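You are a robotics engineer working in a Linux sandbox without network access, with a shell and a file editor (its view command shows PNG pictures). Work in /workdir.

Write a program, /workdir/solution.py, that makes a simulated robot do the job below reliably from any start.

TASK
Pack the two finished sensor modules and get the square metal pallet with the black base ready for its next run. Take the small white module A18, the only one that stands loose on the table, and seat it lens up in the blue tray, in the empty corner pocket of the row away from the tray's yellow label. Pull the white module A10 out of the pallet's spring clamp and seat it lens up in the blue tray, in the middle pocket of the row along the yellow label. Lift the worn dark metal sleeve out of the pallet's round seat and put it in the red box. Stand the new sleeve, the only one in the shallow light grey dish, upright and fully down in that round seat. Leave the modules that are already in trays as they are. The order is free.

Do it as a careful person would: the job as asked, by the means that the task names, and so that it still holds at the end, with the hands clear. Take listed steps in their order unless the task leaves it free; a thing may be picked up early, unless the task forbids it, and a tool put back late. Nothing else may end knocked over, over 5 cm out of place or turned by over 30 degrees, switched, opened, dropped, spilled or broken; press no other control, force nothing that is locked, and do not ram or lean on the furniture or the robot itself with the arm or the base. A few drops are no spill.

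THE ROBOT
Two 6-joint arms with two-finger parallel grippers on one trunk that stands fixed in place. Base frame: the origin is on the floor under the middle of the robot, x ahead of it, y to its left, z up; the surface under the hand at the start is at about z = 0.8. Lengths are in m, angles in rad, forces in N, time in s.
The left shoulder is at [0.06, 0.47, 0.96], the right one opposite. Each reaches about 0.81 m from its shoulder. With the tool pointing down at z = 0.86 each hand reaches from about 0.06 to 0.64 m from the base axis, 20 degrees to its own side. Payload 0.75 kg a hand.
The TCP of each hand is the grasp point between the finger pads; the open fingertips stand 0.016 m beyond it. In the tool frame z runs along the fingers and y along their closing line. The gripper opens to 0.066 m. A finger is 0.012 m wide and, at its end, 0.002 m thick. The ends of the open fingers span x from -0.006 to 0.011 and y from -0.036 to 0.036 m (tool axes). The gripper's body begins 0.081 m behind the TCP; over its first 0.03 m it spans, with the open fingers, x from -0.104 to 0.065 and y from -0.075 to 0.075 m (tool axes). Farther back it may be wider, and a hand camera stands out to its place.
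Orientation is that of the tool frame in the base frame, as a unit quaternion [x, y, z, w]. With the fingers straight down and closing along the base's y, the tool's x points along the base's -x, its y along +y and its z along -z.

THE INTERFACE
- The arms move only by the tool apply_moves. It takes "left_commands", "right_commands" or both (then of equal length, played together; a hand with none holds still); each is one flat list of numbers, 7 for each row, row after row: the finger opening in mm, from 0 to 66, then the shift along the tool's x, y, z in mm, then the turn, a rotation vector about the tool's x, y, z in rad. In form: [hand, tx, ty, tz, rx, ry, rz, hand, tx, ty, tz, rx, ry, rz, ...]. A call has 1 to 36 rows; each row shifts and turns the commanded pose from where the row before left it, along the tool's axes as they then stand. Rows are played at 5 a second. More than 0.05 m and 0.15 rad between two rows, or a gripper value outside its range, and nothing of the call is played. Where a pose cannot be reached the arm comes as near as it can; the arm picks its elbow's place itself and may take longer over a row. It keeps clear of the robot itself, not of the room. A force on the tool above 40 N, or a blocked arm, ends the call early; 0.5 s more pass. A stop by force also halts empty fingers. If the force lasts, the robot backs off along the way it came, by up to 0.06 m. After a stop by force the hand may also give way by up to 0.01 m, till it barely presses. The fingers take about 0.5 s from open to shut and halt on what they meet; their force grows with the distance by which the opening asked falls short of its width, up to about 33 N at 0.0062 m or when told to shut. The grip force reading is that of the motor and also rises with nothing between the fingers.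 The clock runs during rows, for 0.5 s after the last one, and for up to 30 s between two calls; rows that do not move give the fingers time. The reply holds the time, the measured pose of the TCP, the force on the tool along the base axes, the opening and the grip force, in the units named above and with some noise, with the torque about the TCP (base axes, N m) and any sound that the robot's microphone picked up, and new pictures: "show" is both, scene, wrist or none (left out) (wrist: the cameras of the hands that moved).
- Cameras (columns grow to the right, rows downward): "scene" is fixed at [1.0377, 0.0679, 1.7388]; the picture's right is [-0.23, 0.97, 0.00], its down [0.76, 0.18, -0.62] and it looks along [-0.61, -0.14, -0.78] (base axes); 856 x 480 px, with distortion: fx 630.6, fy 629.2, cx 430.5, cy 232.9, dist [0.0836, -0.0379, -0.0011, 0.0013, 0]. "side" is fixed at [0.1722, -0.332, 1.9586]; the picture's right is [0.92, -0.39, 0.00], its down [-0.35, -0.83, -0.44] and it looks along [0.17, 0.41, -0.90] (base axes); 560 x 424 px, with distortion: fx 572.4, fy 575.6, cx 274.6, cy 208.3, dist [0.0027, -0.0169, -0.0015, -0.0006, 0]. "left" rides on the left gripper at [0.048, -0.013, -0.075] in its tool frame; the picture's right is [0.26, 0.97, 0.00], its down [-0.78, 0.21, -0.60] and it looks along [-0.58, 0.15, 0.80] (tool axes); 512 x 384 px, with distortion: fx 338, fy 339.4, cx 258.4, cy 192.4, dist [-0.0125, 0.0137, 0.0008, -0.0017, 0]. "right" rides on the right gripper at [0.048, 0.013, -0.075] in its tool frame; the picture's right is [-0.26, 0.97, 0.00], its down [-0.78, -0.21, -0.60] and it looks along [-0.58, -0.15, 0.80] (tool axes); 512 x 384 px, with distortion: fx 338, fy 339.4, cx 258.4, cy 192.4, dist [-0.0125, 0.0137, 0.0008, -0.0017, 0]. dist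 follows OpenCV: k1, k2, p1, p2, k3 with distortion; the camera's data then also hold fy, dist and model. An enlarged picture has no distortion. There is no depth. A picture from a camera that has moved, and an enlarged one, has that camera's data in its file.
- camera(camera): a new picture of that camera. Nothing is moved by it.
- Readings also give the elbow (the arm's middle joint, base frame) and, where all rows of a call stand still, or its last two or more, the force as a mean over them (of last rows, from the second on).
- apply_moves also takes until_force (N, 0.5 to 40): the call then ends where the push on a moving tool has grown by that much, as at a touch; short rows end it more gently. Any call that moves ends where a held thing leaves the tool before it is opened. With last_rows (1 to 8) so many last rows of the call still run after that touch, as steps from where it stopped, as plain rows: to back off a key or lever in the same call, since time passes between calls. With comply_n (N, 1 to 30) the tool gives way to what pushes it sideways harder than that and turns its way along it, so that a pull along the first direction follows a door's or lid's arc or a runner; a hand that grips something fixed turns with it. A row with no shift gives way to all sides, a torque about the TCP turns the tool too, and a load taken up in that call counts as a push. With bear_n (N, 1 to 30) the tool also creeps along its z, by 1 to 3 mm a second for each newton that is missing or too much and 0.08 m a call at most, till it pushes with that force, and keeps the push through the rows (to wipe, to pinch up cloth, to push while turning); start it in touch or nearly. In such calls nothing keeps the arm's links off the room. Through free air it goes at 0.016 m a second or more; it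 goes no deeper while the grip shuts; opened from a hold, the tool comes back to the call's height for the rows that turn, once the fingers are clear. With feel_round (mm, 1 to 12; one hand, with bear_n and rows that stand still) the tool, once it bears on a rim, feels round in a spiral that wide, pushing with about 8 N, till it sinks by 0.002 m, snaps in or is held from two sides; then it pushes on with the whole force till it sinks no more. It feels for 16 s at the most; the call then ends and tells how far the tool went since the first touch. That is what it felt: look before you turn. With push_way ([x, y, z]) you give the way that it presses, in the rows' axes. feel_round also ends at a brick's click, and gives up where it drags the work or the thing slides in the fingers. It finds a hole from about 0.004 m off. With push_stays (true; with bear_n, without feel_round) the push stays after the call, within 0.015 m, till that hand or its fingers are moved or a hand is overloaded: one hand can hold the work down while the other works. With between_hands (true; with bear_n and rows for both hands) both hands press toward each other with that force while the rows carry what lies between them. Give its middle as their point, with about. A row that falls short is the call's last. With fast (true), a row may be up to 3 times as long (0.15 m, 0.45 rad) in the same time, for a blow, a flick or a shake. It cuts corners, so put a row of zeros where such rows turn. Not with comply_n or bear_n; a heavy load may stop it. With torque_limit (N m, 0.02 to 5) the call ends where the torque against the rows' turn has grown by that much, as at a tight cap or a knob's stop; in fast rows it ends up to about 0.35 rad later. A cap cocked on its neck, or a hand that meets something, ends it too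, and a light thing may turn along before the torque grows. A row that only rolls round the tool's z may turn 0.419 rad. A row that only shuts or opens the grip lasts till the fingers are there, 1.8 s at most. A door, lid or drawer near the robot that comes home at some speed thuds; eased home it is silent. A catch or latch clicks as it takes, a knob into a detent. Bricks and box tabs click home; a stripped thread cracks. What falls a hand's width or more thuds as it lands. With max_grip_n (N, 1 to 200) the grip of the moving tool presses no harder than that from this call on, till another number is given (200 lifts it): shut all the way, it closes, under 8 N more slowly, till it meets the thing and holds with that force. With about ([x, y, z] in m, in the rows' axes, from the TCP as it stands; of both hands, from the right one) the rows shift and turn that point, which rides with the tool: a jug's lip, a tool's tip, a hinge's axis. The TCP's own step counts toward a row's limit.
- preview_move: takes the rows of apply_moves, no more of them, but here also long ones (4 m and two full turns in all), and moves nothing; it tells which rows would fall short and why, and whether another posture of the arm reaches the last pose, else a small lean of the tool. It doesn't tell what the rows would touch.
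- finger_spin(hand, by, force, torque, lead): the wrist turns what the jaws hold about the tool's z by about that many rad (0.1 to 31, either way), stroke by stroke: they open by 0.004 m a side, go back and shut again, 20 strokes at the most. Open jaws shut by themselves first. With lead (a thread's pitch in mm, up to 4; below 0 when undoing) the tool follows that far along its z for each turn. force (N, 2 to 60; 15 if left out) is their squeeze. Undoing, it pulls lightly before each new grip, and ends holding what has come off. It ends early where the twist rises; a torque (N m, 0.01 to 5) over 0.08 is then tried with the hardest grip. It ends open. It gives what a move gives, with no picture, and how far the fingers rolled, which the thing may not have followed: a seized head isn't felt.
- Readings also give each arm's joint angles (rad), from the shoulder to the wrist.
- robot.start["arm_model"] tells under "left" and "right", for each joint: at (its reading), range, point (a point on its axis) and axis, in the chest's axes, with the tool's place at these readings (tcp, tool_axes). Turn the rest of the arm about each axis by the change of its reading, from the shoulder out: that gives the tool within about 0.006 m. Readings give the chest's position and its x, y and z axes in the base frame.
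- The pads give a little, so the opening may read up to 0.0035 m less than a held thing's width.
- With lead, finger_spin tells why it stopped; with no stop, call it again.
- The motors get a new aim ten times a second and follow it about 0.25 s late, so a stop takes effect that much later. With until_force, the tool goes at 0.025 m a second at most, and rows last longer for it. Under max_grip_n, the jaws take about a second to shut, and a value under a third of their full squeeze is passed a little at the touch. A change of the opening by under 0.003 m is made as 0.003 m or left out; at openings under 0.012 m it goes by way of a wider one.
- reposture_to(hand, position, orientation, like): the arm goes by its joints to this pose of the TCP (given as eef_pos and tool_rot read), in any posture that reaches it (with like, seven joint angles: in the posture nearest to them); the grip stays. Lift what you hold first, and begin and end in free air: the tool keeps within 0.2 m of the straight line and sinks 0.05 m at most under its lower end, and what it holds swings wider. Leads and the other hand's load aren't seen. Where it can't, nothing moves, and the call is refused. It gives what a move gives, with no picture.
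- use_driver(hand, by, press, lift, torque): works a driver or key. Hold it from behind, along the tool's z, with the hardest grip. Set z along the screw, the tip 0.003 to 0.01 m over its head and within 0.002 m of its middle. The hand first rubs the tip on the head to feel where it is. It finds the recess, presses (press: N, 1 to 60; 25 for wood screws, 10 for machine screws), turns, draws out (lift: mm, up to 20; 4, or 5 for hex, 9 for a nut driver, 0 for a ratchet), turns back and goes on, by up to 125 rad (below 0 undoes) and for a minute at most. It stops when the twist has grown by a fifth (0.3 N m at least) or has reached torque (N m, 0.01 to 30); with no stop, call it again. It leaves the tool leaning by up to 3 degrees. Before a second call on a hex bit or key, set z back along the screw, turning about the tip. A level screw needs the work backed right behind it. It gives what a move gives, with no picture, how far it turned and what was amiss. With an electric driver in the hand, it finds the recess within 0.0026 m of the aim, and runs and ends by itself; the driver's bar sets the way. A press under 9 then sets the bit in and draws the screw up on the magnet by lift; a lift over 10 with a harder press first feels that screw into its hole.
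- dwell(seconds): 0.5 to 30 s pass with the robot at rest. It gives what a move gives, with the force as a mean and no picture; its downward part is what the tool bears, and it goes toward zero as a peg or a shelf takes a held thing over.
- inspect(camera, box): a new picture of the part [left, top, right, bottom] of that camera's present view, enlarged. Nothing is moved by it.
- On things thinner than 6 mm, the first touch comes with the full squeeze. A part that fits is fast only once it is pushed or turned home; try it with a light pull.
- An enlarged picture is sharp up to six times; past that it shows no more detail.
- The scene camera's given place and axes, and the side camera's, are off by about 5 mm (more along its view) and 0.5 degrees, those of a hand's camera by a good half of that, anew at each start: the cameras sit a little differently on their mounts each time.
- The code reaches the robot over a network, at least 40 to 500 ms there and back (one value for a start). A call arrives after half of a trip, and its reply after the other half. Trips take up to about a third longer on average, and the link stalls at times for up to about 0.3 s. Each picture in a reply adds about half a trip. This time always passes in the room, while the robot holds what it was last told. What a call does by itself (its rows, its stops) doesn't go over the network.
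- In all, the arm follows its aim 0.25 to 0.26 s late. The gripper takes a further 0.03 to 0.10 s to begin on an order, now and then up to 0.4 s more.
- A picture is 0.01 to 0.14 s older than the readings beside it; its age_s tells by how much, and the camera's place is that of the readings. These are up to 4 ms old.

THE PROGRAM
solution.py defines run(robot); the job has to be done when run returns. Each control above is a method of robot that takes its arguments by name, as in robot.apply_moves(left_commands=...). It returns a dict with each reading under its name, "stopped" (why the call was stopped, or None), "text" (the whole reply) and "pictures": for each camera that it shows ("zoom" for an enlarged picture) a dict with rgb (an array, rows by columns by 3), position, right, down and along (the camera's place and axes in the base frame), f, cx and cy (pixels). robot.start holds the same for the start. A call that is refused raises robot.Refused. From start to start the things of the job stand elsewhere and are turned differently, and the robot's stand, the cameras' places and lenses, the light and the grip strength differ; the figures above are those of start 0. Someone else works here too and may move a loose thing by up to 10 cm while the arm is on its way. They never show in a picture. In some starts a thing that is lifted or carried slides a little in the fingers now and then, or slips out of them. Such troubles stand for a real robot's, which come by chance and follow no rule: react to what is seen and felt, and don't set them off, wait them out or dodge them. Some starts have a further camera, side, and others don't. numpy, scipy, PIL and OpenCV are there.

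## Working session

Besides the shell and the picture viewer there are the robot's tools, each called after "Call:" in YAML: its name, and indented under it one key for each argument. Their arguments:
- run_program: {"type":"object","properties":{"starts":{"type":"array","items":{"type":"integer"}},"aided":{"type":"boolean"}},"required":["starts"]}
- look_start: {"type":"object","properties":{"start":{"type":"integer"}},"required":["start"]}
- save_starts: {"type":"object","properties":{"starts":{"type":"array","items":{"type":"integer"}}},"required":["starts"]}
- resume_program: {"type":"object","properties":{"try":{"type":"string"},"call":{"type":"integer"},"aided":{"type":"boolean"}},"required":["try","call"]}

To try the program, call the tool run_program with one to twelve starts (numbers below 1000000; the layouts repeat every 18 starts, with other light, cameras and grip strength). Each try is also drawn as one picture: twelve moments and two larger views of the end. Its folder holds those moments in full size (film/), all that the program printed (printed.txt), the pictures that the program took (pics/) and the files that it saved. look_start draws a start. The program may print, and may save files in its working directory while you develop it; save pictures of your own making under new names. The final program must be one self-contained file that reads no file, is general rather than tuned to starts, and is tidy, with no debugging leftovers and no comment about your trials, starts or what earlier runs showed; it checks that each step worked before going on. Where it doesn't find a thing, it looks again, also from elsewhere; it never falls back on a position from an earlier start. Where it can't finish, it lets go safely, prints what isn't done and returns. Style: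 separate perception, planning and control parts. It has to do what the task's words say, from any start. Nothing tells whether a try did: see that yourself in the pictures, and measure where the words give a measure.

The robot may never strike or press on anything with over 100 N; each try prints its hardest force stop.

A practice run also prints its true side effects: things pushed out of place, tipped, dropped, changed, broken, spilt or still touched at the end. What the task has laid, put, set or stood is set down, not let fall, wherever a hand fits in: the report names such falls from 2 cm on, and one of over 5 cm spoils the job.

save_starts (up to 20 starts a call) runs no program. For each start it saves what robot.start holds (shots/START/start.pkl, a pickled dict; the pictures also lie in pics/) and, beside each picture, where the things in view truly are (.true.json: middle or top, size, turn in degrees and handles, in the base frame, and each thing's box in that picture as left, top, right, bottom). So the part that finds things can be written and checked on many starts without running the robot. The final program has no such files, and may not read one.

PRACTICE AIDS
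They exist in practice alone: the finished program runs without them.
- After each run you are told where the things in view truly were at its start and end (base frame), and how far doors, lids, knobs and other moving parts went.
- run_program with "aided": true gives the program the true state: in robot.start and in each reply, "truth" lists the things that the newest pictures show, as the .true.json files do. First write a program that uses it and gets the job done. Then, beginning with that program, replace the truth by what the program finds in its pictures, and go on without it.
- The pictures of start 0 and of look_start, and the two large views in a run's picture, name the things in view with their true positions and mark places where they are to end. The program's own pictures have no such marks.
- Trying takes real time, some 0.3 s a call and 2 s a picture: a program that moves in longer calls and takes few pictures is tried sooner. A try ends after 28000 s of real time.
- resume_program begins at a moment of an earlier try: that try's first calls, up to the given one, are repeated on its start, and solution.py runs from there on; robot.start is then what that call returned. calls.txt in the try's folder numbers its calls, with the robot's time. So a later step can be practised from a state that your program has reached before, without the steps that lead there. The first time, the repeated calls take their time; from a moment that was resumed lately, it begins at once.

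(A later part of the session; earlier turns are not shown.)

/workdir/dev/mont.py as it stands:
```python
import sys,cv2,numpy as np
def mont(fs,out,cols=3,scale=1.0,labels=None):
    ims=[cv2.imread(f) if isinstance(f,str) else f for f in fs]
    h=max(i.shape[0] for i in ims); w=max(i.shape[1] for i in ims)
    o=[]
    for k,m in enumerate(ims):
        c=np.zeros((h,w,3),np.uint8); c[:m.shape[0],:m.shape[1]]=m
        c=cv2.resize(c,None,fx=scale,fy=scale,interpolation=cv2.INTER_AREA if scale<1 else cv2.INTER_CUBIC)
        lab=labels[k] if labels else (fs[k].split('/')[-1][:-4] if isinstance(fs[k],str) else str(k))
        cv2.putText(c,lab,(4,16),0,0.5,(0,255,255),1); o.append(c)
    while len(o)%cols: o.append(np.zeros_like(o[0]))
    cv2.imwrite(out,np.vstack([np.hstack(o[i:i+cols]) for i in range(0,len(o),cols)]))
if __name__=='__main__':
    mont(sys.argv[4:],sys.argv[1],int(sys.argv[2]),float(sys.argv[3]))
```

```bash
cd /workdir && cat src/p4_perception.py
```

```text
# ======================================================================== perception

class View:
    """A picture with its camera. Other bodies that stand in the way go into `screens`."""

    def __init__(self, picture, camera=None):
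        self.camera = camera
        self.rgb = np.asarray(picture["rgb"])
        axes = np.array([picture["right"], picture["down"], picture["along"]], float).T
        u, _, vt = np.linalg.svd(axes)
        self.pose = pose(picture["position"], u @ vt)
        self.focal = np.array([picture["f"], picture.get("fy", picture["f"])], float)
        self.centre = np.array([picture["cx"], picture["cy"]], float) - 0.5
        self.lens = np.array(picture.get("dist", np.zeros(5)), float)
        self.size = np.array(self.rgb.shape[1::-1])
        self.tones = np.log(self.rgb.astype(np.float32) + 20)
        self.screens = []
        self._slopes = {}

    def project(self, points):
        """Pixels of points, and their depths."""
        local = (np.asarray(points, float) - self.pose[:3, 3]) @ self.pose[:3, :3]
        depth = local[..., 2]
        x, y = np.clip(np.moveaxis(local[..., :2], -1, 0) / np.maximum(depth, 1e-4), -5, 5)
        k1, k2, p1, p2, k3 = self.lens
        r2 = np.minimum(x * x + y * y, 1.3)
        radial = 1 + r2 * (k1 + r2 * (k2 + r2 * k3))
        bent = np.stack([x * radial + 2 * p1 * x * y + p2 * (r2 + 2 * x * x),
                         y * radial + 2 * p2 * x * y + p1 * (r2 + 2 * y * y)], axis=-1)
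        return bent * self.focal + self.centre, depth

    def on_level(self, pixels, z):
        """Where the lines of sight through these pixels meet the level z."""
        matrix = np.array([[self.focal[0], 0, self.centre[0]], [0, self.focal[1], self.centre[1]], [0, 0, 1]])
        flat = cv2.undistortPoints(np.asarray(pixels, float).reshape(-1, 1, 2), matrix, self.lens)[:, 0]
        rays = np.c_[flat, np.ones(len(flat))] @ self.pose[:3, :3].T
        eye = self.pose[:3, 3]
        return eye + rays * ((z - eye[2]) / np.minimum(rays[:, 2], -0.05))[:, None]

    def inside(self, pixels, margin=2):
        return ((pixels >= margin) & (pixels <= self.size - 1 - margin)).all(axis=-1)

    def screened(self, points):
        hidden = np.zeros(len(points), bool)
        for solid in self.screens:
            hidden |= solid.hides(self.pose[:3, 3], points, 0.4 * MM)
        return hidden

    def slopes(self, blur):
        """Steps of the tones along the columns and the rows, for edges of this width."""
        if blur not in self._slopes:
            soft = cv2.GaussianBlur(self.tones, (0, 0), blur)
            gain = 2.5 * math.hypot(blur, 1.0) / 8
            self._slopes[blur] = (cv2.Sobel(soft, cv2.CV_32F, 1, 0) * gain,
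                                  cv2.Sobel(soft, cv2.CV_32F, 0, 1) * gain)
        return self._slopes[blur]


def sample(image, pixels):
    """The image's values at pixels of any array shape."""
    flat = pixels.reshape(-1, 2).astype(np.float32)
    padded = np.vstack([flat, np.zeros((-len(flat) % 512, 2), np.float32)]).reshape(-1, 512, 2)
    values = cv2.remap(image, padded, None, cv2.INTER_LINEAR, borderMode=cv2.BORDER_CONSTANT)
    return values.reshape(padded.shape[0] * 512, -1)[:len(flat)].reshape(pixels.shape[:-1] + (-1,))


def thinned(items, most):
    return items[np.linspace(0, len(items) - 1, most).astype(int)] if len(items) > most else items


class Outline:
    """The edge points of a shape that a view shows, with the shape at a given pose."""

    def __init__(self, view, shape, T, most=700, blur=1.0, clipped=True):
        eye = apply(inverse(T), view.pose[:3, 3])
        rows = shape.edges_from(eye)
        sight = unit(eye - rows[:, :3])
        keep = np.abs((sight * rows[:, 3:6]).sum(axis=1)) < 0.93
        keep &= (sight * rows[:, 6:9]).sum(axis=1) * rows[:, 12] >= 0.08 * np.abs(rows[:, 12])
        pixels, depth = view.project(apply(T, rows[:, :3]))
        keep = np.flatnonzero(keep & (rows[:, 13] * view.focal[0] > 2.2 * blur * depth))
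        keep = thinned(keep, 3 * most)
        for solid in shape.solids:
            keep = keep[~solid.hides(eye, rows[keep, :3] + 0.3 * MM * sight[keep], -0.15 * MM)]
        whole = max(len(keep), 1)
        if clipped:
            keep = keep[(depth[keep] > 0.03) & view.inside(pixels[keep], 3)]
            keep = keep[~view.screened(apply(T, rows[keep, :3]))]
        rows, self.share = rows[thinned(keep, most)], len(keep) / whole
        self.view, self.rows, self.tones = view, rows, rows[:, 9:12]
        self.place(T)

    def __len__(self):
        return len(self.rows)

    def place(self, T):
        self.points = apply(T, self.rows[:, :3])
        self.pixels, self.depth = self.view.project(self.points)
        along, outward = (self.view.project(apply(T, self.rows[:, :3] + 1e-4 * self.rows[:, k:k + 3]))[0]
                          - self.pixels for k in (3, 6))
        normals = unit(along[:, ::-1] * (1, -1))
        self.normals = normals * np.where((normals * outward).sum(axis=1) < 0, -1, 1)[:, None]

    def steps(self, pixels, blur):
        """Step of the tones across each edge point (points, trials, 2), and how large it is along."""
        gx, gy = (sample(image, pixels) for image in self.view.slopes(blur))
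        nx, ny = self.normals.T[:, :, None, None].astype(np.float32)
        across, along = gx * nx + gy * ny, gx * ny - gy * nx
        signed = -(across * self.tones[:, None].astype(np.float32)).sum(axis=2)
        across = np.where(self.tones.any(axis=1)[:, None], signed, np.linalg.norm(across, axis=2))
        return across, np.linalg.norm(along, axis=2)

    def likeness(self, pixels, blur):
        """From about -1 to 1: how well the picture shows each edge point at each trial pixel."""
        across, along = self.steps(pixels, blur)
        return (across - along) / (np.abs(across) + along + 0.15)

    def matches(self, reach, blur=0.8):
        """For each point, how far out along its normal the picture's edge lies, and a weight."""
        offsets = np.arange(-math.ceil(2.5 * reach) - 1, math.ceil(2.5 * reach) + 1.01, 0.5)
        across, along = self.steps(self.pixels[:, None] + offsets[:, None] * self.normals[:, None], blur)
        before, here, after = across[:, :-2], across[:, 1:-1], across[:, 2:]
        peak = (here > before) & (here >= after) & (here > 0.04)
        found = offsets[1:-1] + 0.25 * (after - before) / np.maximum(2 * here - before - after, 1e-6)
        clear = np.clip((here - along[:, 1:-1]) / (np.abs(here) + 0.15), 0, 1)
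        weight = np.where(peak, clear ** 2 * np.exp(-0.5 * np.minimum((found / reach) ** 2, 60)), 0)
        total = weight.sum(axis=1)
        return (weight * np.where(peak, found, 0)).sum(axis=1) / (total + 1e-9), total / (total + 0.15)

    def gradients(self, T):
        """How each point moves along its normal, in pixels, with a small motion of the shape."""
        view = self.view
        local = apply(inverse(view.pose), self.points)
        depth = np.maximum(local[:, 2], 0.02)
        pull = self.normals * view.focal / depth[:, None]
        pull = np.c_[pull, -(pull * local[:, :2]).sum(axis=1) / depth]
        pull = pull @ view.pose[:3, :3].T @ T[:3, :3]
        return np.c_[pull, np.cross(self.rows[:, :3], pull)]


class Fit:
    """A pose with its covariance; how well, how many and what share of the edge points are seen there."""

    def __init__(self, T, covariance, score=0.0, count=0, share=0.0):
        self.pose, self.covariance, self.score, self.count, self.share = T, covariance, score, count, share

    @property
    def evidence(self):
        return self.score * math.sqrt(self.share)


def refine(view, shape, prior, start=None, reach=4.0):
    """Pulls the shape's edges onto the picture's, weighed against the prior."""
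    T = prior.pose if start is None else start
    belief = np.linalg.inv(prior.covariance)
    information = belief
    for width in np.geomspace(reach, 0.9, 4):
        outline = Outline(view, shape, T)
        if len(outline) < 12:
            return Fit(prior.pose, prior.covariance)
        noise = np.hypot(1.2, 0.4 * MM * view.focal[0] / outline.depth)
        for _ in range(3):
            offsets, weights = outline.matches(width)
            J = outline.gradients(T)
            weighted = J.T * (weights / noise ** 2)
            information = belief + weighted @ J
            T = T @ twist(np.linalg.solve(information, weighted @ offsets - belief @ difference(prior.pose, T)))
            outline.place(T)
    score = outline.likeness(outline.pixels[:, None], 1.0).mean()
    return Fit(T, np.linalg.inv(information), float(score), len(outline), outline.share)


def best_shifts(view, shape, T, reach, blur, count=1):
    """Slides the shape's outline over the picture; the best (likeness, pose) pairs."""
    outline = Outline(view, shape, T, most=160, blur=blur)
    if len(outline) < 12:
        return []
    line = np.arange(-math.ceil(reach / blur), math.ceil(reach / blur) + 1) * blur
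    shifts = np.stack(np.meshgrid(line, line), axis=-1)
    scores = outline.likeness(outline.pixels[:, None] + shifts.reshape(1, -1, 2), blur).mean(axis=0)
    scores = scores.reshape(shifts.shape[:2])
    peaks = np.argwhere(scores >= cv2.dilate(scores, np.ones((3, 3))))
    peaks = peaks[np.argsort(-scores[tuple(peaks.T)])[:count]]
    scale = outline.depth.mean() / view.focal
    return [(scores[i, j], shifted(T, view.pose[:3, :2] @ (shifts[i, j] * scale))) for i, j in peaks]


def locate(view, shape, prior):
    """The best fit of a shape within the reach of the prior."""
    T, C = prior.pose, prior.covariance
    outline = Outline(view, shape, T, most=60, clipped=False)
    if not len(outline) or not view.inside(outline.pixels, -150).any():
        return Fit(T, C)
    J = outline.gradients(T)[view.inside(outline.pixels, -150)]
    doubt = min(math.sqrt(np.percentile(((J @ C) * J).sum(axis=1), 80)), 50)
    starts, blur = [T], 1.0
    if doubt > 1.5:
        size = np.ptp(np.clip(outline.pixels, 0, view.size), axis=0).max() / 2
        blur = float(np.clip(round(min(doubt / 2, size / 12), 0), 1, 3))
        centre = outline.rows[:, :3].mean(axis=0)
        variances, axes = np.linalg.eigh(C[3:, 3:])
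        found = best_shifts(view, shape, T, 3 * doubt, blur, 2)
        for variance, axis in zip(variances[1:], axes.T[1:]):
            step = 2.5 * blur / max(size, 10)
            for angle in np.arange(step, min(2.2 * math.sqrt(variance), 5.5 * step), step):
                for turn in (angle * axis, -angle * axis):
                    about_centre = pose(centre) @ pose(rotation=rot(turn)) @ pose(-centre)
                    found += best_shifts(view, shape, T @ about_centre, 3 * doubt, blur)
        starts += [start for _, start in sorted(found, key=lambda pair: -pair[0])[:3]]
    belief = np.linalg.inv(C)

    def merit(fit):
        step = difference(T, fit.pose)
        return fit.evidence - 0.002 * step @ belief @ step

    return max((refine(view, shape, prior, start, 2 * blur) for start in starts), key=merit)


def overhead(view, xs, ys, z, cell):
    """The view redrawn as if the camera looked straight down, and which of its pixels are real."""
    eye = view.pose[:3, 3]
    x, y = np.meshgrid(np.arange(*xs, cell), np.arange(*ys, cell), indexing="ij")
    pixels, depth = view.project(np.stack([x, y, np.full_like(x, z)], axis=-1))
    shrink = cell * view.focal[0] / max(np.median(depth), 0.1)
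    soft = cv2.GaussianBlur(view.rgb, (0, 0), 0.4 * shrink) if shrink > 1.2 else view.rgb
    picture = {"rgb": cv2.remap(soft, pixels.astype(np.float32), None, cv2.INTER_LINEAR),
               "position": eye, "right": EY, "down": EX, "along": -EZ, "f": (eye[2] - z) / cell,
               "cx": (eye[1] - ys[0]) / cell + 0.5, "cy": (eye[0] - xs[0]) / cell + 0.5}
    real = (view.inside(pixels) & (depth > 0.03)).astype(np.uint8)
    return View(picture), cv2.erode(real, np.ones((7, 7), np.uint8)).astype(np.float32)


def sweep(view, kind, stance, xs, ys, count):
    """Tries a thing at every place and turn within an area; the likeliest poses, best first."""
    cell = float(np.clip(kind.radius / 28, 0.9 * MM, 3 * MM))
    rim = kind.radius + 0.02 + kind.middle[2]
    z = TABLE + stance[2, 3] + kind.middle[2]
    flat, real = overhead(view, (xs[0] - rim, xs[1] + rim), (ys[0] - rim, ys[1] + rim), z, cell)
    gx, gy = flat.slopes(1.1)
    pad = int(rim / cell)
    maps = {}

    def likeness_map(sector, tone):
        if (sector, tone) not in maps:
            nx, ny = math.cos(sector * math.pi / 8), math.sin(sector * math.pi / 8)
            across, along = gx * nx + gy * ny, np.linalg.norm(gx * ny - gy * nx, axis=2)
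            across = -(across @ np.float32(tone)) if any(tone) else np.linalg.norm(across, axis=2)
            maps[sector, tone] = np.pad(real * (across - along) / (np.abs(across) + along + 0.15), pad)
        return maps[sector, tone]

    tile = 0.35 * (view.pose[2, 3] - z)
    turns = np.arange(0, kind.period, 3 * cell / kind.radius) if kind.period else [0.0]
    found = []
    borders = [np.linspace(*span, math.ceil((span[1] - span[0]) / tile) + 1) for span in (xs, ys)]
    for (x0, x1), (y0, y1) in itertools.product(*(zip(line, line[1:]) for line in borders)):
        rows, columns = (math.ceil(span / 2 / cell) for span in (x1 - x0, y1 - y0))
        for turn in turns:
            T = standing((x0 + x1) / 2, (y0 + y1) / 2, turn) @ stance
            outline = Outline(flat, kind.shape, T, most=110, clipped=False)
            sectors = np.round(np.arctan2(*outline.normals.T[::-1]) * 8 / math.pi).astype(int) % 16
            total = np.zeros((2 * rows + 1, 2 * columns + 1), np.float32)
            for (u, v), sector, tone in zip(np.round(outline.pixels).astype(int) + pad, sectors, outline.tones):
                part = likeness_map(sector, tuple(tone))[max(v - rows, 0):v + rows + 1,
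                                                         max(u - columns, 0):u + columns + 1]
                if part.shape == total.shape:
                    total += part
            peaks = np.argwhere(total >= cv2.dilate(total, np.ones((9, 9))))
            for i, j in peaks[np.argsort(-total[tuple(peaks.T)])[:count]]:
                found.append((total[i, j] / max(len(outline), 40),
                              shifted(T, ((i - rows) * cell, (j - columns) * cell, 0))))
    best = []
    for score, T in sorted(found, key=lambda pair: -pair[0]):
        near = [other for other in best if np.linalg.norm(other[:3, 3] - T[:3, 3]) < 0.6 * kind.radius]
        if len(near) < 3 and all(np.linalg.norm(difference(other, T)[3:]) > 25 * DEG for other in near):
            best.append(T)
        if len(best) == count:
            break
    return best


def bare_table(view):
    """Mask of the pixels that show the table and nothing on it."""
    gx, gy = view.slopes(1.0)
    smooth = ~cv2.dilate(np.uint8((gx * gx + gy * gy).sum(axis=2) > 0.17 ** 2), np.ones((3, 3))).astype(bool)
    tones = cv2.GaussianBlur(view.tones, (0, 0), 1.5)
    grid = np.stack(np.meshgrid(np.arange(0.3, 0.7, 0.01), np.arange(-0.4, 0.5, 0.01), TABLE), axis=-1)
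    pixels, depth = view.project(grid.reshape(-1, 3))
    u, v = pixels[view.inside(pixels)].astype(int).T
    if smooth[v, u].sum() < 50:
        return np.zeros(smooth.shape, np.uint8)
    change = tones - np.median(tones[v, u][smooth[v, u]], axis=0)
    level = change.mean(axis=2)
    smooth &= (level > -0.6) & (np.linalg.norm(change - level[..., None], axis=2) < 0.13)
    _, labels, stats, _ = cv2.connectedComponentsWithStats(np.uint8(smooth), connectivity=4)
    wide = stats[:, cv2.CC_STAT_AREA] * (np.median(depth) / view.focal[0]) ** 2 > 0.07 ** 2
    bare = cv2.dilate(np.uint8(wide[labels] & smooth), np.ones((5, 5)))
    return cv2.morphologyEx(bare, cv2.MORPH_CLOSE, np.ones((5, 5)))


def covered(view, solids):
    """Mask of the pixels that these bodies cover."""
    mask = np.zeros(view.rgb.shape[:2], np.uint8)
    for solid in solids:
        pixels, depth = view.project(solid.corners)
        if depth.min() > 0.005:
            cv2.fillConvexPoly(mask, cv2.convexHull(np.round(pixels).astype(np.int32)), 1)
    return mask


def bare_around(view, bare, places):
    """For each place, the share of a ring round it that shows bare table, of what no screen hides."""
    angles = np.arange(24) * math.pi / 12
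    ring = np.asarray(places)[:, None, :2] + 0.036 * np.c_[np.cos(angles), np.sin(angles)]
    pixels, _ = view.project(np.dstack([ring, np.full(ring.shape[:2], TABLE)]))
    open_ = view.inside(pixels) & (sample(np.float32(covered(view, view.screens)), pixels)[..., 0] < 0.5)
    return (sample(np.float32(bare), pixels)[..., 0] * open_).sum(axis=1) / (open_.sum(axis=1) + 3)


def dark_spots(view, xs, ys):
    """Places and strengths of small dark things, such as a lens or a sleeve, that no screen explains."""
    cell = 1.5 * MM
    flat, real = overhead(view, xs, ys, TABLE + 0.014, cell)
    level = cv2.GaussianBlur(flat.tones.mean(axis=2), (0, 0), 1.8)
    depth = cv2.morphologyEx(level, cv2.MORPH_BLACKHAT, np.ones((17, 17)))
    depth *= real * (1 - covered(flat, view.screens))
    peaks = np.argwhere((depth >= cv2.dilate(depth, np.ones((21, 21)))) & (depth > 0.2))
    return peaks * cell + (xs[0], ys[0]), depth[tuple(peaks.T)]


class Clutter:
    """A map of the table: where it was seen bare, and how high unknown things may stand on it."""

    CELL, CORNER, CELLS, TALLEST = 0.01, np.array([0.15, -0.7]), (75, 140), 0.09

    def __init__(self):
        self.places = self.CORNER + (np.moveaxis(np.indices(self.CELLS), 0, -1) + 0.5) * self.CELL
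        self.bare = np.zeros(self.CELLS, bool)
        self.bound = np.full(self.CELLS, self.TALLEST, np.float32)
        self.suspect = np.zeros(self.CELLS, bool)
        self.heights = np.zeros(self.CELLS, np.float32)

    def add(self, view):
        bare = np.float32(bare_table(view))
        known = np.float32(cv2.dilate(covered(view, view.screens), np.ones((13, 13))))
        filled = np.ones(self.CELLS, bool)
        for height in np.arange(0, self.TALLEST, 0.01):
            pixels, _ = view.project(np.dstack([self.places, np.full(self.CELLS, TABLE + height)]))
            empty, explained = (sample(mask, pixels)[..., 0] > 0.5 for mask in (bare, known))
            if height == 0:
                self.bare |= empty & ~explained
                self.suspect |= view.inside(pixels) & ~empty & ~explained
            self.bound[filled & empty] = np.minimum(self.bound[filled & empty], height)
            filled &= ~empty
        heights = cv2.morphologyEx(self.bound * self.suspect, cv2.MORPH_OPEN, np.ones((2, 2)), anchor=(0, 0))
        self.heights = cv2.dilate(heights, np.ones((3, 3)))

    def at(self, layer, points):
        cells = np.clip(((points[..., :2] - self.CORNER) / self.CELL).astype(int), 0, np.array(self.CELLS) - 1)
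        return layer[cells[..., 0], cells[..., 1]]
```

```bash
cd /workdir && cat src/p5_world.py; cat dev/lib.py; cat dev/base.py
```

```text
class Belief:
    """A Kalman filter over named poses and vectors.

    `ties` are dicts {name: matrix}, which give some error as a sum over the errors of the named values.
    """

    def __init__(self):
        self.values, self.spans, self.covariance = {}, {}, np.zeros((0, 0))

    def __getitem__(self, name):
        return self.values[name]

    def _matrix(self, ties, rows):
        H = np.zeros((rows, len(self.covariance)))
        for name, matrix in ties.items():
            H[:, self.spans[name]] = matrix
        return H

    def set(self, name, value, covariance, ties=None):
        size = len(covariance)
        if name not in self.spans:
            self.spans[name] = slice(len(self.covariance), len(self.covariance) + size)
            self.covariance = np.pad(self.covariance, (0, size))
        span, H = self.spans[name], self._matrix(ties or {}, size)
        shared = H @ self.covariance
        self.covariance[span], self.covariance[:, span] = shared, shared.T
        self.covariance[span, span] = shared @ H.T + covariance
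        self.values[name] = value

    def loosen(self, name, covariance):
        self.covariance[self.spans[name], self.spans[name]] += covariance

    def covariance_of(self, ties):
        H = self._matrix(ties, 6)
        return H @ self.covariance @ H.T

    def learn(self, ties, before, step, after):
        """Takes in that the tied error, so far of covariance `before`, is `step` with covariance `after`."""
        gain = self.covariance @ self._matrix(ties, 6).T @ np.linalg.inv(before)
        self.covariance -= gain @ (before - after) @ gain.T
        self.covariance = (self.covariance + self.covariance.T) / 2
        change = gain @ step
        for name, value in self.values.items():
            part = change[self.spans[name]]
            self.values[name] = value @ twist(part) if value.ndim == 2 else value + part


def resting(T, shift, turn, sink=0.2 * MM, lean=0.15 * DEG):
    """Covariance, in a thing's axes, of its pose on a level surface."""
    A = adjoint(pose(rotation=T[:3, :3].T))
    return A @ spread((shift, shift, sink), (lean, lean, turn)) @ A.T


class Hand:
    """What is known of one arm: its last reading, its camera's mount and what it holds."""

    def __init__(self, side, start):
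        self.side = side
        self.joints, self.opening = read_joints(side, start), start[side + "_opening"]
        self.mount = inverse(forward(side, self.joints)) @ View(start["pictures"][side]).pose
        self.calibrated = False
        self.held, self.hold = None, None
        self.palm = palm_solids(side)


class World:
    """Where the things and the hands truly are, as far as the pictures tell.

    The error of each arm is modelled as six joint offsets and a shift of its shoulder.
    """

    SEEN = 0.2

    def __init__(self, start):
        self.belief = Belief()
        self.kinds, self.hosts, self.clutter = {}, {}, Clutter()
        self.hands = {side: Hand(side, start) for side in SIDES}
        self.given = {name: View(start["pictures"][name]).pose for name in ("scene", "side")
                      if name in start["pictures"]}
        for side in SIDES:
            deviations = np.r_[np.array([1.0, 1.0, 1.5, 3.0, 3.0, 3.0]) * DEG, np.full(3, 4 * MM)]
            self.belief.set(side, np.zeros(9), np.diag(deviations ** 2))
        for name, T in self.given.items():
            self.belief.set(name, T, spread((5 * MM, 5 * MM, 8 * MM), 0.5 * DEG))

    def __getitem__(self, name):
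        for side, hand in self.hands.items():
            if hand.held == name:
                return self.tool(side) @ hand.hold.pose
        return self.belief[name]

    def __contains__(self, name):
        return name in self.kinds

    # ---- the arms

    def frames(self, side, q=None):
        """True poses of upper arm, forearm and tool at these readings."""
        error = self.belief[side]
        return pose(error[6:]) @ links(side, (self.hands[side].joints if q is None else q) + error[:6])

    def tool(self, side, q=None):
        return self.frames(side, q)[2]

    def joints_for(self, side, T):
        """The readings at which the tool truly has these poses."""
        error = self.belief[side]
        return joints_for(side, pose(-error[6:]) @ T) - error[:6]

    def take_reading(self, reply):
        for side, hand in self.hands.items():
            joints = read_joints(side, reply)
            way = np.abs(joints - hand.joints)
            if way.max() > 0.002:
                drift = np.r_[0.0008 + 0.01 * way + 0.003 * way[:5].max(), np.full(3, 0.0002 + 0.002 * way.max())]
                self.belief.loosen(side, np.diag(drift ** 2))
            hand.joints, hand.opening = joints, reply[side + "_opening"]

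    def arm_solids(self, side):
        hand, (upper, fore, tool) = self.hands[side], self.frames(side)
        return [solid.moved(tool) for solid in hand.palm + finger_solids(hand.opening)] + [
            Solid.box((-35, 85), (-50, 50), (-60, 330)).moved(upper),
            Solid.box((-30, 30), (-45, 45), (-30, 320)).moved(fore)]

    # ---- the things

    def lying_about(self):
        return [name for name in self.kinds if all(hand.held != name for hand in self.hands.values())]

    def enter(self, name, kind, T, covariance, host=None):
        """Notes a thing; one that rests on a host shares the host's error."""
        ties = {host: adjoint(inverse(T) @ self[host])} if host else None
        self.kinds[name], self.hosts[name] = kind, host
        self.belief.set(name, T, covariance, ties)

    def forget(self, name):
        self.kinds.pop(name, None)

    # ---- the cameras

    def view(self, camera, picture):
        view = View(picture, camera)
        self.aim(view)
        return view

    def aim(self, view, but=None):
        """Gives the view its camera's pose as now believed, and the bodies in its way."""
        hand = self.hands.get(view.camera)
        if hand:
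            tool = self.tool(hand.side)
            view.pose = tool @ hand.mount
            view.screens = [solid.moved(tool) for solid in finger_solids(hand.opening)]
        else:
            view.pose = self.belief[view.camera]
            view.screens = [solid for side in SIDES for solid in self.arm_solids(side)]
        for name, kind in self.kinds.items():
            if name != but:
                view.screens += [solid.moved(self[name]) for solid in kind.shape.solids]

    def camera_ties(self, camera, T):
        """How the camera's error seems to move a thing at T."""
        if camera in self.given:
            return {camera: -adjoint(inverse(T) @ self.belief[camera])}
        tool = self.tool(camera)
        J = np.c_[jacobian(camera, self.hands[camera].joints + self.belief[camera][:6]),
                  np.vstack([tool[:3, :3].T, np.zeros((3, 3))])]
        return {camera: -adjoint(inverse(T) @ tool) @ J}

    def try_pose(self, view, kind, T, covariance, ties=None):
        """Fits a thing that may be at T, without believing it yet."""
        ties = {**self.camera_ties(view.camera, T), **(ties or {})}
        blur = spread(0.15 * MM + 0.002 * kind.radius, (1 * MM / kind.radius + 0.01) * 0.1)
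        prior = Fit(T, self.belief.covariance_of(ties) + covariance + blur)
        return prior, locate(view, kind.shape, prior), ties

    def observe(self, view, name, least=SEEN):
        """Looks for a known thing near its believed pose, and learns from it if it is seen."""
        self.aim(view, but=name)
        prior, fit, ties = self.try_pose(view, self.kinds[name], self[name], 0, {name: np.eye(6)})
        if fit.score >= least and fit.count >= 25:
            self.belief.learn(ties, prior.covariance, difference(prior.pose, fit.pose), fit.covariance)
            seen = inverse(view.pose) @ fit.pose
            self.aim(view, but=name)
            rest = difference(inverse(view.pose) @ self[name], seen)
            if np.linalg.norm(difference(prior.pose, fit.pose)[:3]) > 4 * MM:
                self.belief.learn(ties, prior.covariance, rest, prior.covariance)
        return fit

    def calibrate(self, view):
        """Finds how the camera sits on its hand, from the outlines of the empty fingers."""
        hand = self.hands[view.camera]
        view.pose, view.screens = hand.mount, []
        A = adjoint(hand.mount)
        prior = Fit(np.eye(4), A @ spread(3 * MM, 0.3 * DEG) @ A.T)
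        fit = locate(view, finger_shape(hand.opening), prior)
        if fit.score > 0.45:
            hand.mount, hand.calibrated = inverse(fit.pose) @ hand.mount, True
        self.aim(view)
        return fit

    def observe_held(self, view, slip=0.3 * MM, swing=0.6 * DEG):
        """Measures how the held thing sits between the fingers; it may have slid and swung by so much."""
        hand = self.hands[view.camera]
        self.aim(view, but=hand.held)
        tool = self.tool(hand.side)
        A = adjoint(inverse(hand.hold.pose) @ pose(TIP))
        drift = A @ spread(np.array([1, 0.15, 1]) * slip, np.array([0.3, 1, 0.3]) * swing) @ A.T
        fit = locate(view, self.kinds[hand.held].shape, Fit(tool @ hand.hold.pose, hand.hold.covariance + drift))
        fit.pose = inverse(tool) @ fit.pose
        return fit
import glob,pickle,sys,json,os
sys.path.insert(0,'/workdir/dev')
exec(''.join(open(f).read() for f in sorted(glob.glob('/workdir/src/p*.py'))))
np.set_printoptions(precision=3,suppress=True,linewidth=170)
from mont import mont
def pics(run):
    L=pickle.load(open(f'/workdir/runs/{run}/log.pkl','rb')); o={}
    for e in L:
        if e['kind']=='pic':
            for k,c in e['rep']['pictures'].items():
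                o[f"{e['side']}_{e['tag']}{'_z' if k=='zoom' else ''}"]=dict(c,state=e.get('state'),side=e['side'])
    return o
def draw(view,items,s=1,crop=None):
    im=cv2.resize(view.rgb[...,::-1].copy(),None,fx=s,fy=s,interpolation=cv2.INTER_CUBIC)
    for shape,T in items:
        o=Outline(view,shape,T)
        if not len(o): continue
        off,w=o.matches(1.0)
        for p,k in zip(o.pixels,w):
            cv2.circle(im,tuple(np.round(((p+.5)*s-.5)*8).astype(int)),5,(0,255,0) if k>0.4 else (0,0,255),-1,cv2.LINE_AA,3)
    return im
def things(start):
    t=json.load(open(f'/workdir/shots/{start}/pics/000_scene.true.json'))['things']
    d={k:np.array(t[i].get('centre',t[i].get('top'))) for i,k in enumerate(['A18','pk18','A10','pk10','worn','box','new','seat'])}
    o=dict(A18=standing(*d['A18'][:2],t[0]['yaw']*DEG),box=standing(*d['box'][:2],t[5]['yaw']*DEG),
      pallet=standing(d['seat'][0]-.021,d['seat'][1]-.012),tray=standing(d['pk10'][0]+.027,d['pk10'][1]),
      A10=standing(*d['A10'][:2],-90*DEG,.859),A17=standing(d['pk10'][0]+.054,d['pk10'][1]+.054,-90*DEG,.805),
      worn=standing(*d['worn'][:2],0,.847),new=standing(*d['new'][:2],0,.804),dish=standing(*d['new'][:2],-86*DEG))
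    return o
def tri(views,pix,origin):
    A=np.zeros((3,3));b=np.zeros(3);rs=[]
    for v,p in zip(views,pix):
        e=v.pose[:3,3]; r=unit(v.on_level([p],0.5)[0]-e); M=np.eye(3)-np.outer(r,r); A+=M;b+=M@e; rs.append((M,e))
    X=np.linalg.solve(A,b)
    return (X-origin)*1000,max(np.linalg.norm(M@(X-e)) for M,e in rs)*1000
import numpy as np, pickle, math, time
from scipy.spatial.transform import Rotation as Rot
np.set_printoptions(precision=4,suppress=True,linewidth=170)
DOWN=np.diag([-1.,1,-1])
def Rx(a): return Rot.from_rotvec([a,0,0]).as_matrix()
def Ry(a): return Rot.from_rotvec([0,a,0]).as_matrix()
def Rz(a): return Rot.from_rotvec([0,0,a]).as_matrix()
SH={'left':np.array([0.06,0.47,0.96]),'right':np.array([0.06,-0.47,0.96])}
LO=np.array([-3.05,-1.815,0.035,-3.05,-1.83,-3.05]);HI=np.array([3.05,1.22,3.1,3.05,2.199,3.05])
def fk(side,q):
    R=Rz(q[0])@Ry(q[1]); e=SH[side]+R@[0.05955,0,0.3]
    R=R@Ry(q[2]); w=e+R@[0,0,0.3]
    R=R@Rz(q[3])@Ry(q[4])@Rz(q[5])
    return w+R@[0,0,0.1998],R
def ik(side,p,R):
    w=p-R@[0,0,0.1998]-SH[side]; q0=math.atan2(w[1],w[0]); r=math.hypot(w[0],w[1]); L=math.hypot(0.05955,0.3); b=math.atan2(0.05955,0.3)
    c=(w@w-L*L-0.09)/(2*L*0.3)
    if c>math.cos(0.04): return None
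    g=math.acos(c)
    if g+b<0.035: return None
    q1=math.atan2(r,w[2])-math.atan2(0.3*math.sin(g),L+0.3*math.cos(g))-b; q2=g+b
    M=(Rz(q0)@Ry(q1+q2)).T@R
    q=np.array([q0,q1,q2,math.atan2(M[1,2],M[0,2]),math.acos(M[2,2]),math.atan2(M[2,1],-M[2,0])])
    return q
def jq(side,rep):
    q=np.array(rep[side+'_joint angles'])[[0,1,3,4,5,6]]
    return q*([-1,1,1,-1,1,-1] if side=='left' else 1)
LOG=[]
class Arm:
    def __init__(s,robot,side):
        s.r=robot; s.side=side; s.last=robot.start
        s.p=np.array(robot.start[side+'_eef_pos'],float); s.R=Rot.from_quat(robot.start[side+'_tool_rot']).as_matrix(); s.open=66
    def meas(s):
        return np.array(s.last[s.side+'_eef_pos']),Rot.from_quat(s.last[s.side+'_tool_rot']).as_matrix()
    def go(s,p,R=None,open=None,step=0.03,hold=1,tag='',**kw):
        R=s.R if R is None else R
        if open is not None: s.open=open
        p=np.array(p,float)
        q=ik(s.side,p,R)
        if q is None or (q<LO).any() or (q>HI).any(): print('unreachable',p,q); return None
        rv=Rot.from_matrix(s.R.T@R).as_rotvec()
        n=max(1,math.ceil(np.linalg.norm(p-s.p)/step),math.ceil(np.linalg.norm(rv)/0.13))
        rows=[];Rc=s.R.copy()
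        for i in range(n):
            rows+= [s.open]+list(Rc.T@(p-s.p)/n*1000)+list(rv/n)
            Rc=Rc@Rot.from_rotvec(rv/n).as_matrix()
        rows+=[s.open,0,0,0,0,0,0]*hold
        s.last=s.r.apply_moves(**{s.side+'_commands':[float(x) for x in rows]},**kw)
        s.p=p; s.R=R
        LOG.append(dict(kind='move',side=s.side,p=p,R=R,q=q,rep=s.last,tag=tag))
        extra=[l for l in s.last['text'].split('\n') if not l.startswith(('time','left','right','chest'))]
        if extra or s.last['stopped']: print(extra,s.last['stopped'])
        return s.last
    def snap(s,tag='',box=None):
        r=s.r.camera(camera=s.side) if box is None else s.r.inspect(camera=s.side,box=box)
        LOG.append(dict(kind='pic',side=s.side,rep=r,tag=tag,state=s.last)); return r
def proj(c,P):
    d=np.asarray(P)-c['position']; z=d@c['along']
    return np.array([c['cx']+c['f']*(d@c['right'])/z,c['cy']+c['f']*(d@c['down'])/z])
def zoom_at(robot,cam,P,zoom,tag=''):
    c=robot.start['pictures'][cam]; u=proj(c,P); h,w=c['rgb'].shape[:2]
    x0=int(np.clip(u[0]-w/zoom/2,0,w-w/zoom));y0=int(np.clip(u[1]-h/zoom/2,0,h-h/zoom))
    r=robot.inspect(camera=cam,box=[x0,y0,x0+int(w/zoom),y0+int(h/zoom)])
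    LOG.append(dict(kind='pic',side=cam,rep=r,tag=tag)); return r
def truth(robot):
    t=robot.start['truth']
    return {k:np.array(t[i].get('centre',t[i].get('top'))) for i,k in enumerate(['A18','pk18','A10','pk10','worn','box','new','seat'])}
def save(): pickle.dump(LOG,open('log.pkl','wb'))
CAMP={'left':np.array([0.048,-0.013,-0.075]),'right':np.array([0.048,0.013,-0.075])}
def camaxes(robot,side):
    c=robot.start['pictures'][side]; R=Rot.from_quat(robot.start[side+'_tool_rot']).as_matrix()
    return R.T@np.array([c['right'],c['down'],c['along']]).T
def view(a,P,R,D,zoom,tag,v=100,zmin=0.92):
    C=camaxes(a.r,a.side); ray=np.array([0,(v-192)/338,1]); ray/=np.linalg.norm(ray)
    p=P-R@(CAMP[a.side]+D*C@ray)
    if p[2]<zmin: print('low',tag,p); return
    if a.go(p,R,tag=tag,hold=2) is None: return
    c=a.snap(tag)['pictures'][a.side]
    u=proj(c,P); w,h=512/zoom,384/zoom
    x0=int(np.clip(u[0]-w/2,0,512-w));y0=int(np.clip(u[1]-h/2,0,384-h))
    a.snap(tag,[x0,y0,x0+int(w),y0+int(h)])
```

View /workdir/start0/pics/000_scene.png

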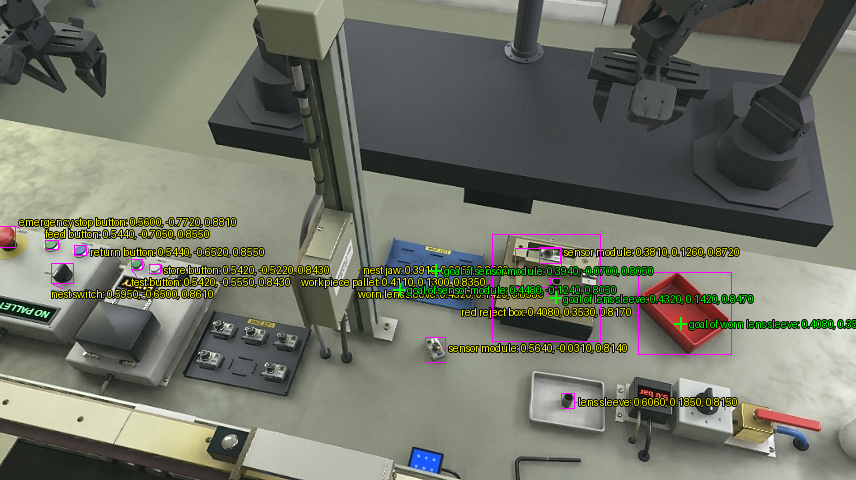

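```bash
cd /workdir && cat dev/s3.py dev/s1.py dev/t2.py dev/reach.py; ls runs v shots/0 shots/0/pics; ps aux | head -20; python3 -c "
import json;print(json.dumps(json.load(open('shots/0/pics/000_scene.true.json')))[:3000])"
```

```text
from lib import *
from t2 import knob
import time
ims=[]
for i in range(int(sys.argv[1]),18,2):
    st=pickle.load(open(f'/workdir/shots/{i}/start.pkl','rb')); w=World(st); th=things(i); th['post']=standing(*(knob(i)+[-.04,-.52,0])[:2])
    o=[]
    for side in SIDES: f=w.calibrate(w.view(side,st['pictures'][side])); o.append('%.2f'%f.score)
    v=w.view('scene',st['pictures']['scene'])
    for name,kind in (('pallet',PALLET),('tray',TRAY),('box',BOX),('dish',DISH),('post',POST)):
        w.aim(v); t0=time.time()
        C=[T@standing(0,0,a,0) for T in sweep(v,kind.sought,np.eye(4),(.2,.75),(-.5,.55),8) for a in (np.arange(0,kind.period,kind.sought.period))]
        F=[refine(v,kind.shape,Fit(T,resting(T,.01,6*DEG,.004,.5*DEG)),reach=2.5) for T in C]
        F.sort(key=lambda f:-f.evidence); f=F[0]; e=np.linalg.norm(f.pose[:2,3]-th[name][:2,3])*1000 if i not in (1,2) or name!='post' else 0
        rest=[g.evidence for g in F if np.linalg.norm(g.pose[:2,3]-f.pose[:2,3])>.03]+[0]
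        o.append('%s %.2f/%.2f %s'%(name,f.evidence,rest[0],'' if e<25 else 'WRONG'))
        if e<25:
            T=standing(*f.pose[:2,3],yaw_of(f.pose)); w.enter(name,kind,T,resting(T,.01,5*DEG)); w.observe(v,name)
    w.aim(v); S,g=dark_spots(v,(.2,.8),(-.5,.55)); fr=bare_around(v,bare_table(v),S); r=np.argsort(-np.minimum(g,.6)*fr**2); S=S[r]
    d=np.linalg.norm(S-th['A18'][:2,3],axis=1); k=d.argmin(); print(i,' '.join(o[2:]),'A18 #%d %.0f'%(k,d.min()*1000),'bare %.2f g %.2f'%(fr[r][k],g[r][k]),'%.1fs'%(time.time()-t0),flush=True)
from lib import *
import time
from t2 import knob,sview
def flatprior(T,sh=0.01,turn=6*DEG):
    A=adjoint(pose((0,0,0),T[:3,:3].T)); return Fit(T,A@spread([sh,sh,.004],[.5*DEG,.5*DEG,turn])@A.T)
kinds=dict(tray=TRAY,pallet=PALLET,box=BOX,dish=DISH,A18=MODULE,post=POST)
for name in sys.argv[2:]:
  kind=kinds[name]; out=[]
  for i in range(18):
    v=sview(i,sys.argv[1]); th=things(i); th['post']=standing(*(knob(i)+[-.04,-.52,0])[:2]); t0=time.time()
    C=sweep(v,kind,np.eye(4),(.2,.75),(-.45,.55),8 if name!='A18' else 20)
    F=[refine(v,kind.shape,flatprior(T),reach=2.5) for T in C]
    def good(f):
        d=difference(th[name],f.pose); return np.linalg.norm(d[:2])<.025 and abs(wrap(d[5]*2*np.pi/kind.period))<.2
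    def near(f): return np.linalg.norm(difference(th[name],f.pose)[:2])<.025
    g=[(k,f.score) for k,f in enumerate(F) if good(f)]
    out.append('%d: %s/%.2f/%.2f'%(i,'#%d %.2f'%max(g,key=lambda x:x[1]) if g else 'MISS',max([f.score for f in F if near(f) and not good(f)]+[0]),max([f.score for f in F if not near(f)]+[0])))
  print(name,'%.1fs'%(time.time()-t0),' | '.join(out),flush=True)
from ba import *
def knob(i):
    K={'pressure knob':(0,0),'air valve lever':(0,-.101),'alcohol dispenser':(.02,-.23),'nest switch':(-.01,1.02),'store button':(.043,.892),'test button':(.043,.925),'feed button':(.041,1.075)}
    for f in glob.glob(f'/workdir/shots/{i}/pics/*.true.json'):
        for t in json.load(open(f))['things']:
            if t['name'] in K: return np.array(t['centre'])*(1,1,0)+(*K[t['name']],0)
    return np.array([np.nan]*3)
def ortho(v,c,z,half,res):
    n=int(2*half/res); g=(np.arange(n)+.5)*res-half
    X,Y=np.meshgrid(c[0]+g,c[1]+g,indexing='ij'); px,_=v.project(np.stack([X,Y,np.full_like(X,z)],-1))
    im=cv2.remap(v.rgb[...,::-1].copy(),px.astype(np.float32),None,cv2.INTER_CUBIC)
    for k in np.arange(-half,half,0.02):
        j=int((k+half)/res); im[j,::6]=(0,255,255); im[::6,j]=(0,255,255)
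    return im
def sview(i,cam='scene'): return View(pickle.load(open(f'/workdir/shots/{i}/start.pkl','rb'))['pictures'][cam])
if __name__=='__main__':
    print([(i,knob(i)[:2].tolist()) for i in range(18)])
    L=[(10,'scene'),(7,'scene'),(4,'scene'),(12,'scene'),(10,'side'),(7,'side'),(4,'side'),(12,'side')]
    mont([ortho(sview(i,c),knob(i)+[0,-.5,0],.803,.1,.0005) for i,c in L],'../v/a.png',4,1,[str(l) for l in L])
import json,numpy as np
SH={'L':np.array([0.06,0.47,0.96]),'R':np.array([0.06,-0.47,0.96])}
def mint(p,side,d=None,lim=0.592):
    s=SH[side]
    if d is None:
        d=p-s; d[2]=0; d/=np.linalg.norm(d)
    if d@(p-s)<0: d=-d
    for t in range(0,61):
        a=np.radians(t); w=p-0.2*(d*np.sin(a)+np.array([0,0,-np.cos(a)]))
        if np.linalg.norm(w-s)<lim: return t
    return 99
X=np.array([1.,0,0]);Y=np.array([0,1.,0])
for i in range(18):
    t=json.load(open(f'shots/{i}/pics/000_scene.true.json'))['things']
    g=lambda k,z:np.array(t[k].get('centre',t[k].get('top'))[:2]+[z])
    a=np.radians(t[0]['yaw']); u=np.array([np.cos(a),np.sin(a),0]); v=np.array([-u[1],u[0],0])
    f=lambda p,d=None:'%2d/%2d'%(mint(p,'L',d),mint(p,'R',d))
    print('%2d A18 long %s short %s | pk18 closeY %s closeX %s | A10 %s pk10 closeY %s closeX %s| worn %s box %s | new %s'%(i,f(g(0,.82),v),f(g(0,.82),u),f(g(1,.83),X),f(g(1,.83),Y),f(g(2,.89),X),f(g(3,.83),X),f(g(3,.83),Y),f(g(4,.89)),f(g(5,.87)),f(g(6,.84))))
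runs:
002_start2
003_start12
004_start12
004_start14
004_start5
004_start9
005_start1
005_start12
006_start12

shots/0:
pics
start.pkl

shots/0/pics:
000_left.json
000_left.png
000_left.true.json
000_right.json
000_right.png
000_right.true.json
000_scene.json
000_scene.png
000_scene.true.json
000_side.json
000_side.png
000_side.true.json

v:
a.png
b.png
sc0.png
sc1.png
sc2.png
USER       PID %CPU %MEM    VSZ   RSS TTY      STAT START   TIME COMMAND
root         1  0.3  0.3  66976 14672 ?        S<Ll 11:57   0:13 /process_api --firecracker-init --addr 0.0.0.0:2024 --max-ws-buffer-size 32768 --block-local-connections --log-vsock-port 5002 --control-vsock-port 5001 --listen-vsock-port 2024 --tcp-readiness-only --auth-required
root         2  0.0  0.0      0     0 ?        S    11:57   0:00 [kthreadd]
root         3  0.0  0.0      0     0 ?        S    11:57   0:00 [pool_workqueue_release]
root         4  0.0  0.0      0     0 ?        I<   11:57   0:00 [kworker/R-rcu_gp]
root         5  0.0  0.0      0     0 ?        I<   11:57   0:00 [kworker/R-sync_wq]
root         6  0.0  0.0      0     0 ?        I<   11:57   0:00 [kworker/R-kvfree_rcu_reclaim]
root         7  0.0  0.0      0     0 ?        I<   11:57   0:00 [kworker/R-slub_flushwq]
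root         8  0.0  0.0      0     0 ?        I<   11:57   0:00 [kworker/R-netns]
root        10  0.0  0.0      0     0 ?        I<   11:57   0:00 [kworker/0:0H-kblockd]
root        13  0.0  0.0      0     0 ?        I<   11:57   0:00 [kworker/R-mm_percpu_wq]
root        14  0.0  0.0      0     0 ?        S    11:57   0:00 [ksoftirqd/0]
root        15  0.0  0.0      0     0 ?        I    11:57   0:00 [rcu_preempt]
root        16  0.0  0.0      0     0 ?        S    11:57   0:00 [rcu_exp_par_gp_kthread_worker/0]
root        17  0.0  0.0      0     0 ?        S    11:57   0:00 [rcu_exp_gp_kthread_worker]
root        18  0.0  0.0      0     0 ?        S    11:57   0:00 [migration/0]
root        19  0.0  0.0      0     0 ?        I<   11:57   0:00 [kworker/R-vmap_drain]
root        20  0.0  0.0      0     0 ?        I<   11:57   0:00 [kworker/R-vmap_drain_helpers]
root        21  0.0  0.0      0     0 ?        S    11:57   0:00 [cpuhp/0]
root        22  0.0  0.0      0     0 ?        S    11:57   0:00 [cpuhp/1]
{"time_s": 0.0, "things": [{"name": "sensor module", "centre": [0.564, -0.031, 0.814], "size": [0.034, 0.022, 0.027], "yaw": 37.0, "tilt": 0, "foot_top_z": [0.8, 0.827], "box": [425, 337, 445, 362]}, {"name": "blue module tray back right pocket", "top": [0.448, -0.124, 0.805], "size": [0.037, 0.025], "yaw": -90.0}, {"name": "sensor module", "centre": [0.381, 0.126, 0.872], "size": [0.034, 0.022, 0.027], "yaw": -90.0, "tilt": 0, "foot_top_z": [0.859, 0.886], "box": [539, 247, 560, 263]}, {"name": "blue module tray front middle pocket", "top": [0.394, -0.07, 0.805], "size": [0.037, 0.025], "yaw": -90.0}, {"name": "worn lens sleeve", "centre": [0.432, 0.142, 0.858], "size": [0.015, 0.014, 0.023], "yaw": -90.0, "tilt": 0, "foot_top_z": [0.847, 0.87], "box": [550, 278, 561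, 292]}, {"name": "red reject box", "centre": [0.408, 0.353, 0.817], "size": [0.084, 0.115, 0.034], "yaw": -44.0, "tilt": 0, "foot_top_z": [0.8, 0.834], "box": [638, 272, 731, 354]}, {"name": "lens sleeve", "centre": [0.606, 0.185, 0.815], "size": [0.015, 0.014, 0.023], "yaw": -90.0, "tilt": 0, "foot_top_z": [0.804, 0.827], "box": [561, 393, 574, 408]}, {"name": "round pallet seat", "top": [0.432, 0.142, 0.847], "size": [0.017, 0.017], "yaw": -90.0}, {"name": "return button", "centre": [0.544, -0.652, 0.855], "handles": [[0.544, -0.652, 0.859]], "moves": "slides", "axis": [0.0, 0.0, -1.0], "now": -0.0, "shut_open": [0.0, 0.003], "box": [74, 245, 86, 255]}, {"name": "feed button", "centre": [0.544, -0.705, 0.855], "handles": [[0.544, -0.705, 0.859]], "moves": "slides", "axis": [0.0, 0.0, -1.0], "now": -0.0, "shut_open": [0.0, 0.003], "box": [45, 240, 58, 249]}, {"name": "emergency stop button", "centre": [0.56, -0.772, 0.881], "handles": [[0.56, -0.772, 0.883]], "moves": "slides", "axis": [0.0, 0.0, -1.0], "now": 0.0, "shut_open": [0.0, 0.007], "box": [-13, 226, 15, 247]}, {"name": "nest jaw", "centre": [0.391, 0.095, 0.852], "moves": "slides", "axis": [-1.0, 0.0, 0.0], "now": 0.0004, "shut_open": [0.0, 0.006], "box": [515, 248, 561, 287]}, {"name": "test button", "centre": [0.542, -0.555, 0.843], "handles": [[0.542, -0.555, 0.847]], "moves": "slides", "axis": [0.0, 0.0, -1.0], "now": -0.0, "shut_open": [0.0, 0.003], "box": [131, 259, 142, 269]}, {"name": "nest switch", "centre": [0.595, -0.65, 0.861], "handles": [[0.595, -0.65, 0.867]], "moves": "turns", "axis": [0.0, 0.0, -1.0], "pivot": [0.595, -0.65, 0.852], "now": 0.0, "shut_open": [0.0, 90.0], "box": [51, 263, 73, 283]}, {"name": "workpiece pallet", "centre": [0.411, 0.13, 0.835], "size": [0.16, 0.16, 0.07], "yaw":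 -90.0, "tilt": 0, "foot_top_z": [0.8, 0.87], "box": [492, 234, 600, 341]}, {"name": "store button", "centre": [0.542, -0.522, 0.843], "handles": [[0.542, -0.522, 0.847]], "moves": "slides", "axis": [0.0, 0.0, -1.0], "now": -0.0, "shut_open": [0.0, 0.003], "box": [149, 264, 160, 273]}]}
```

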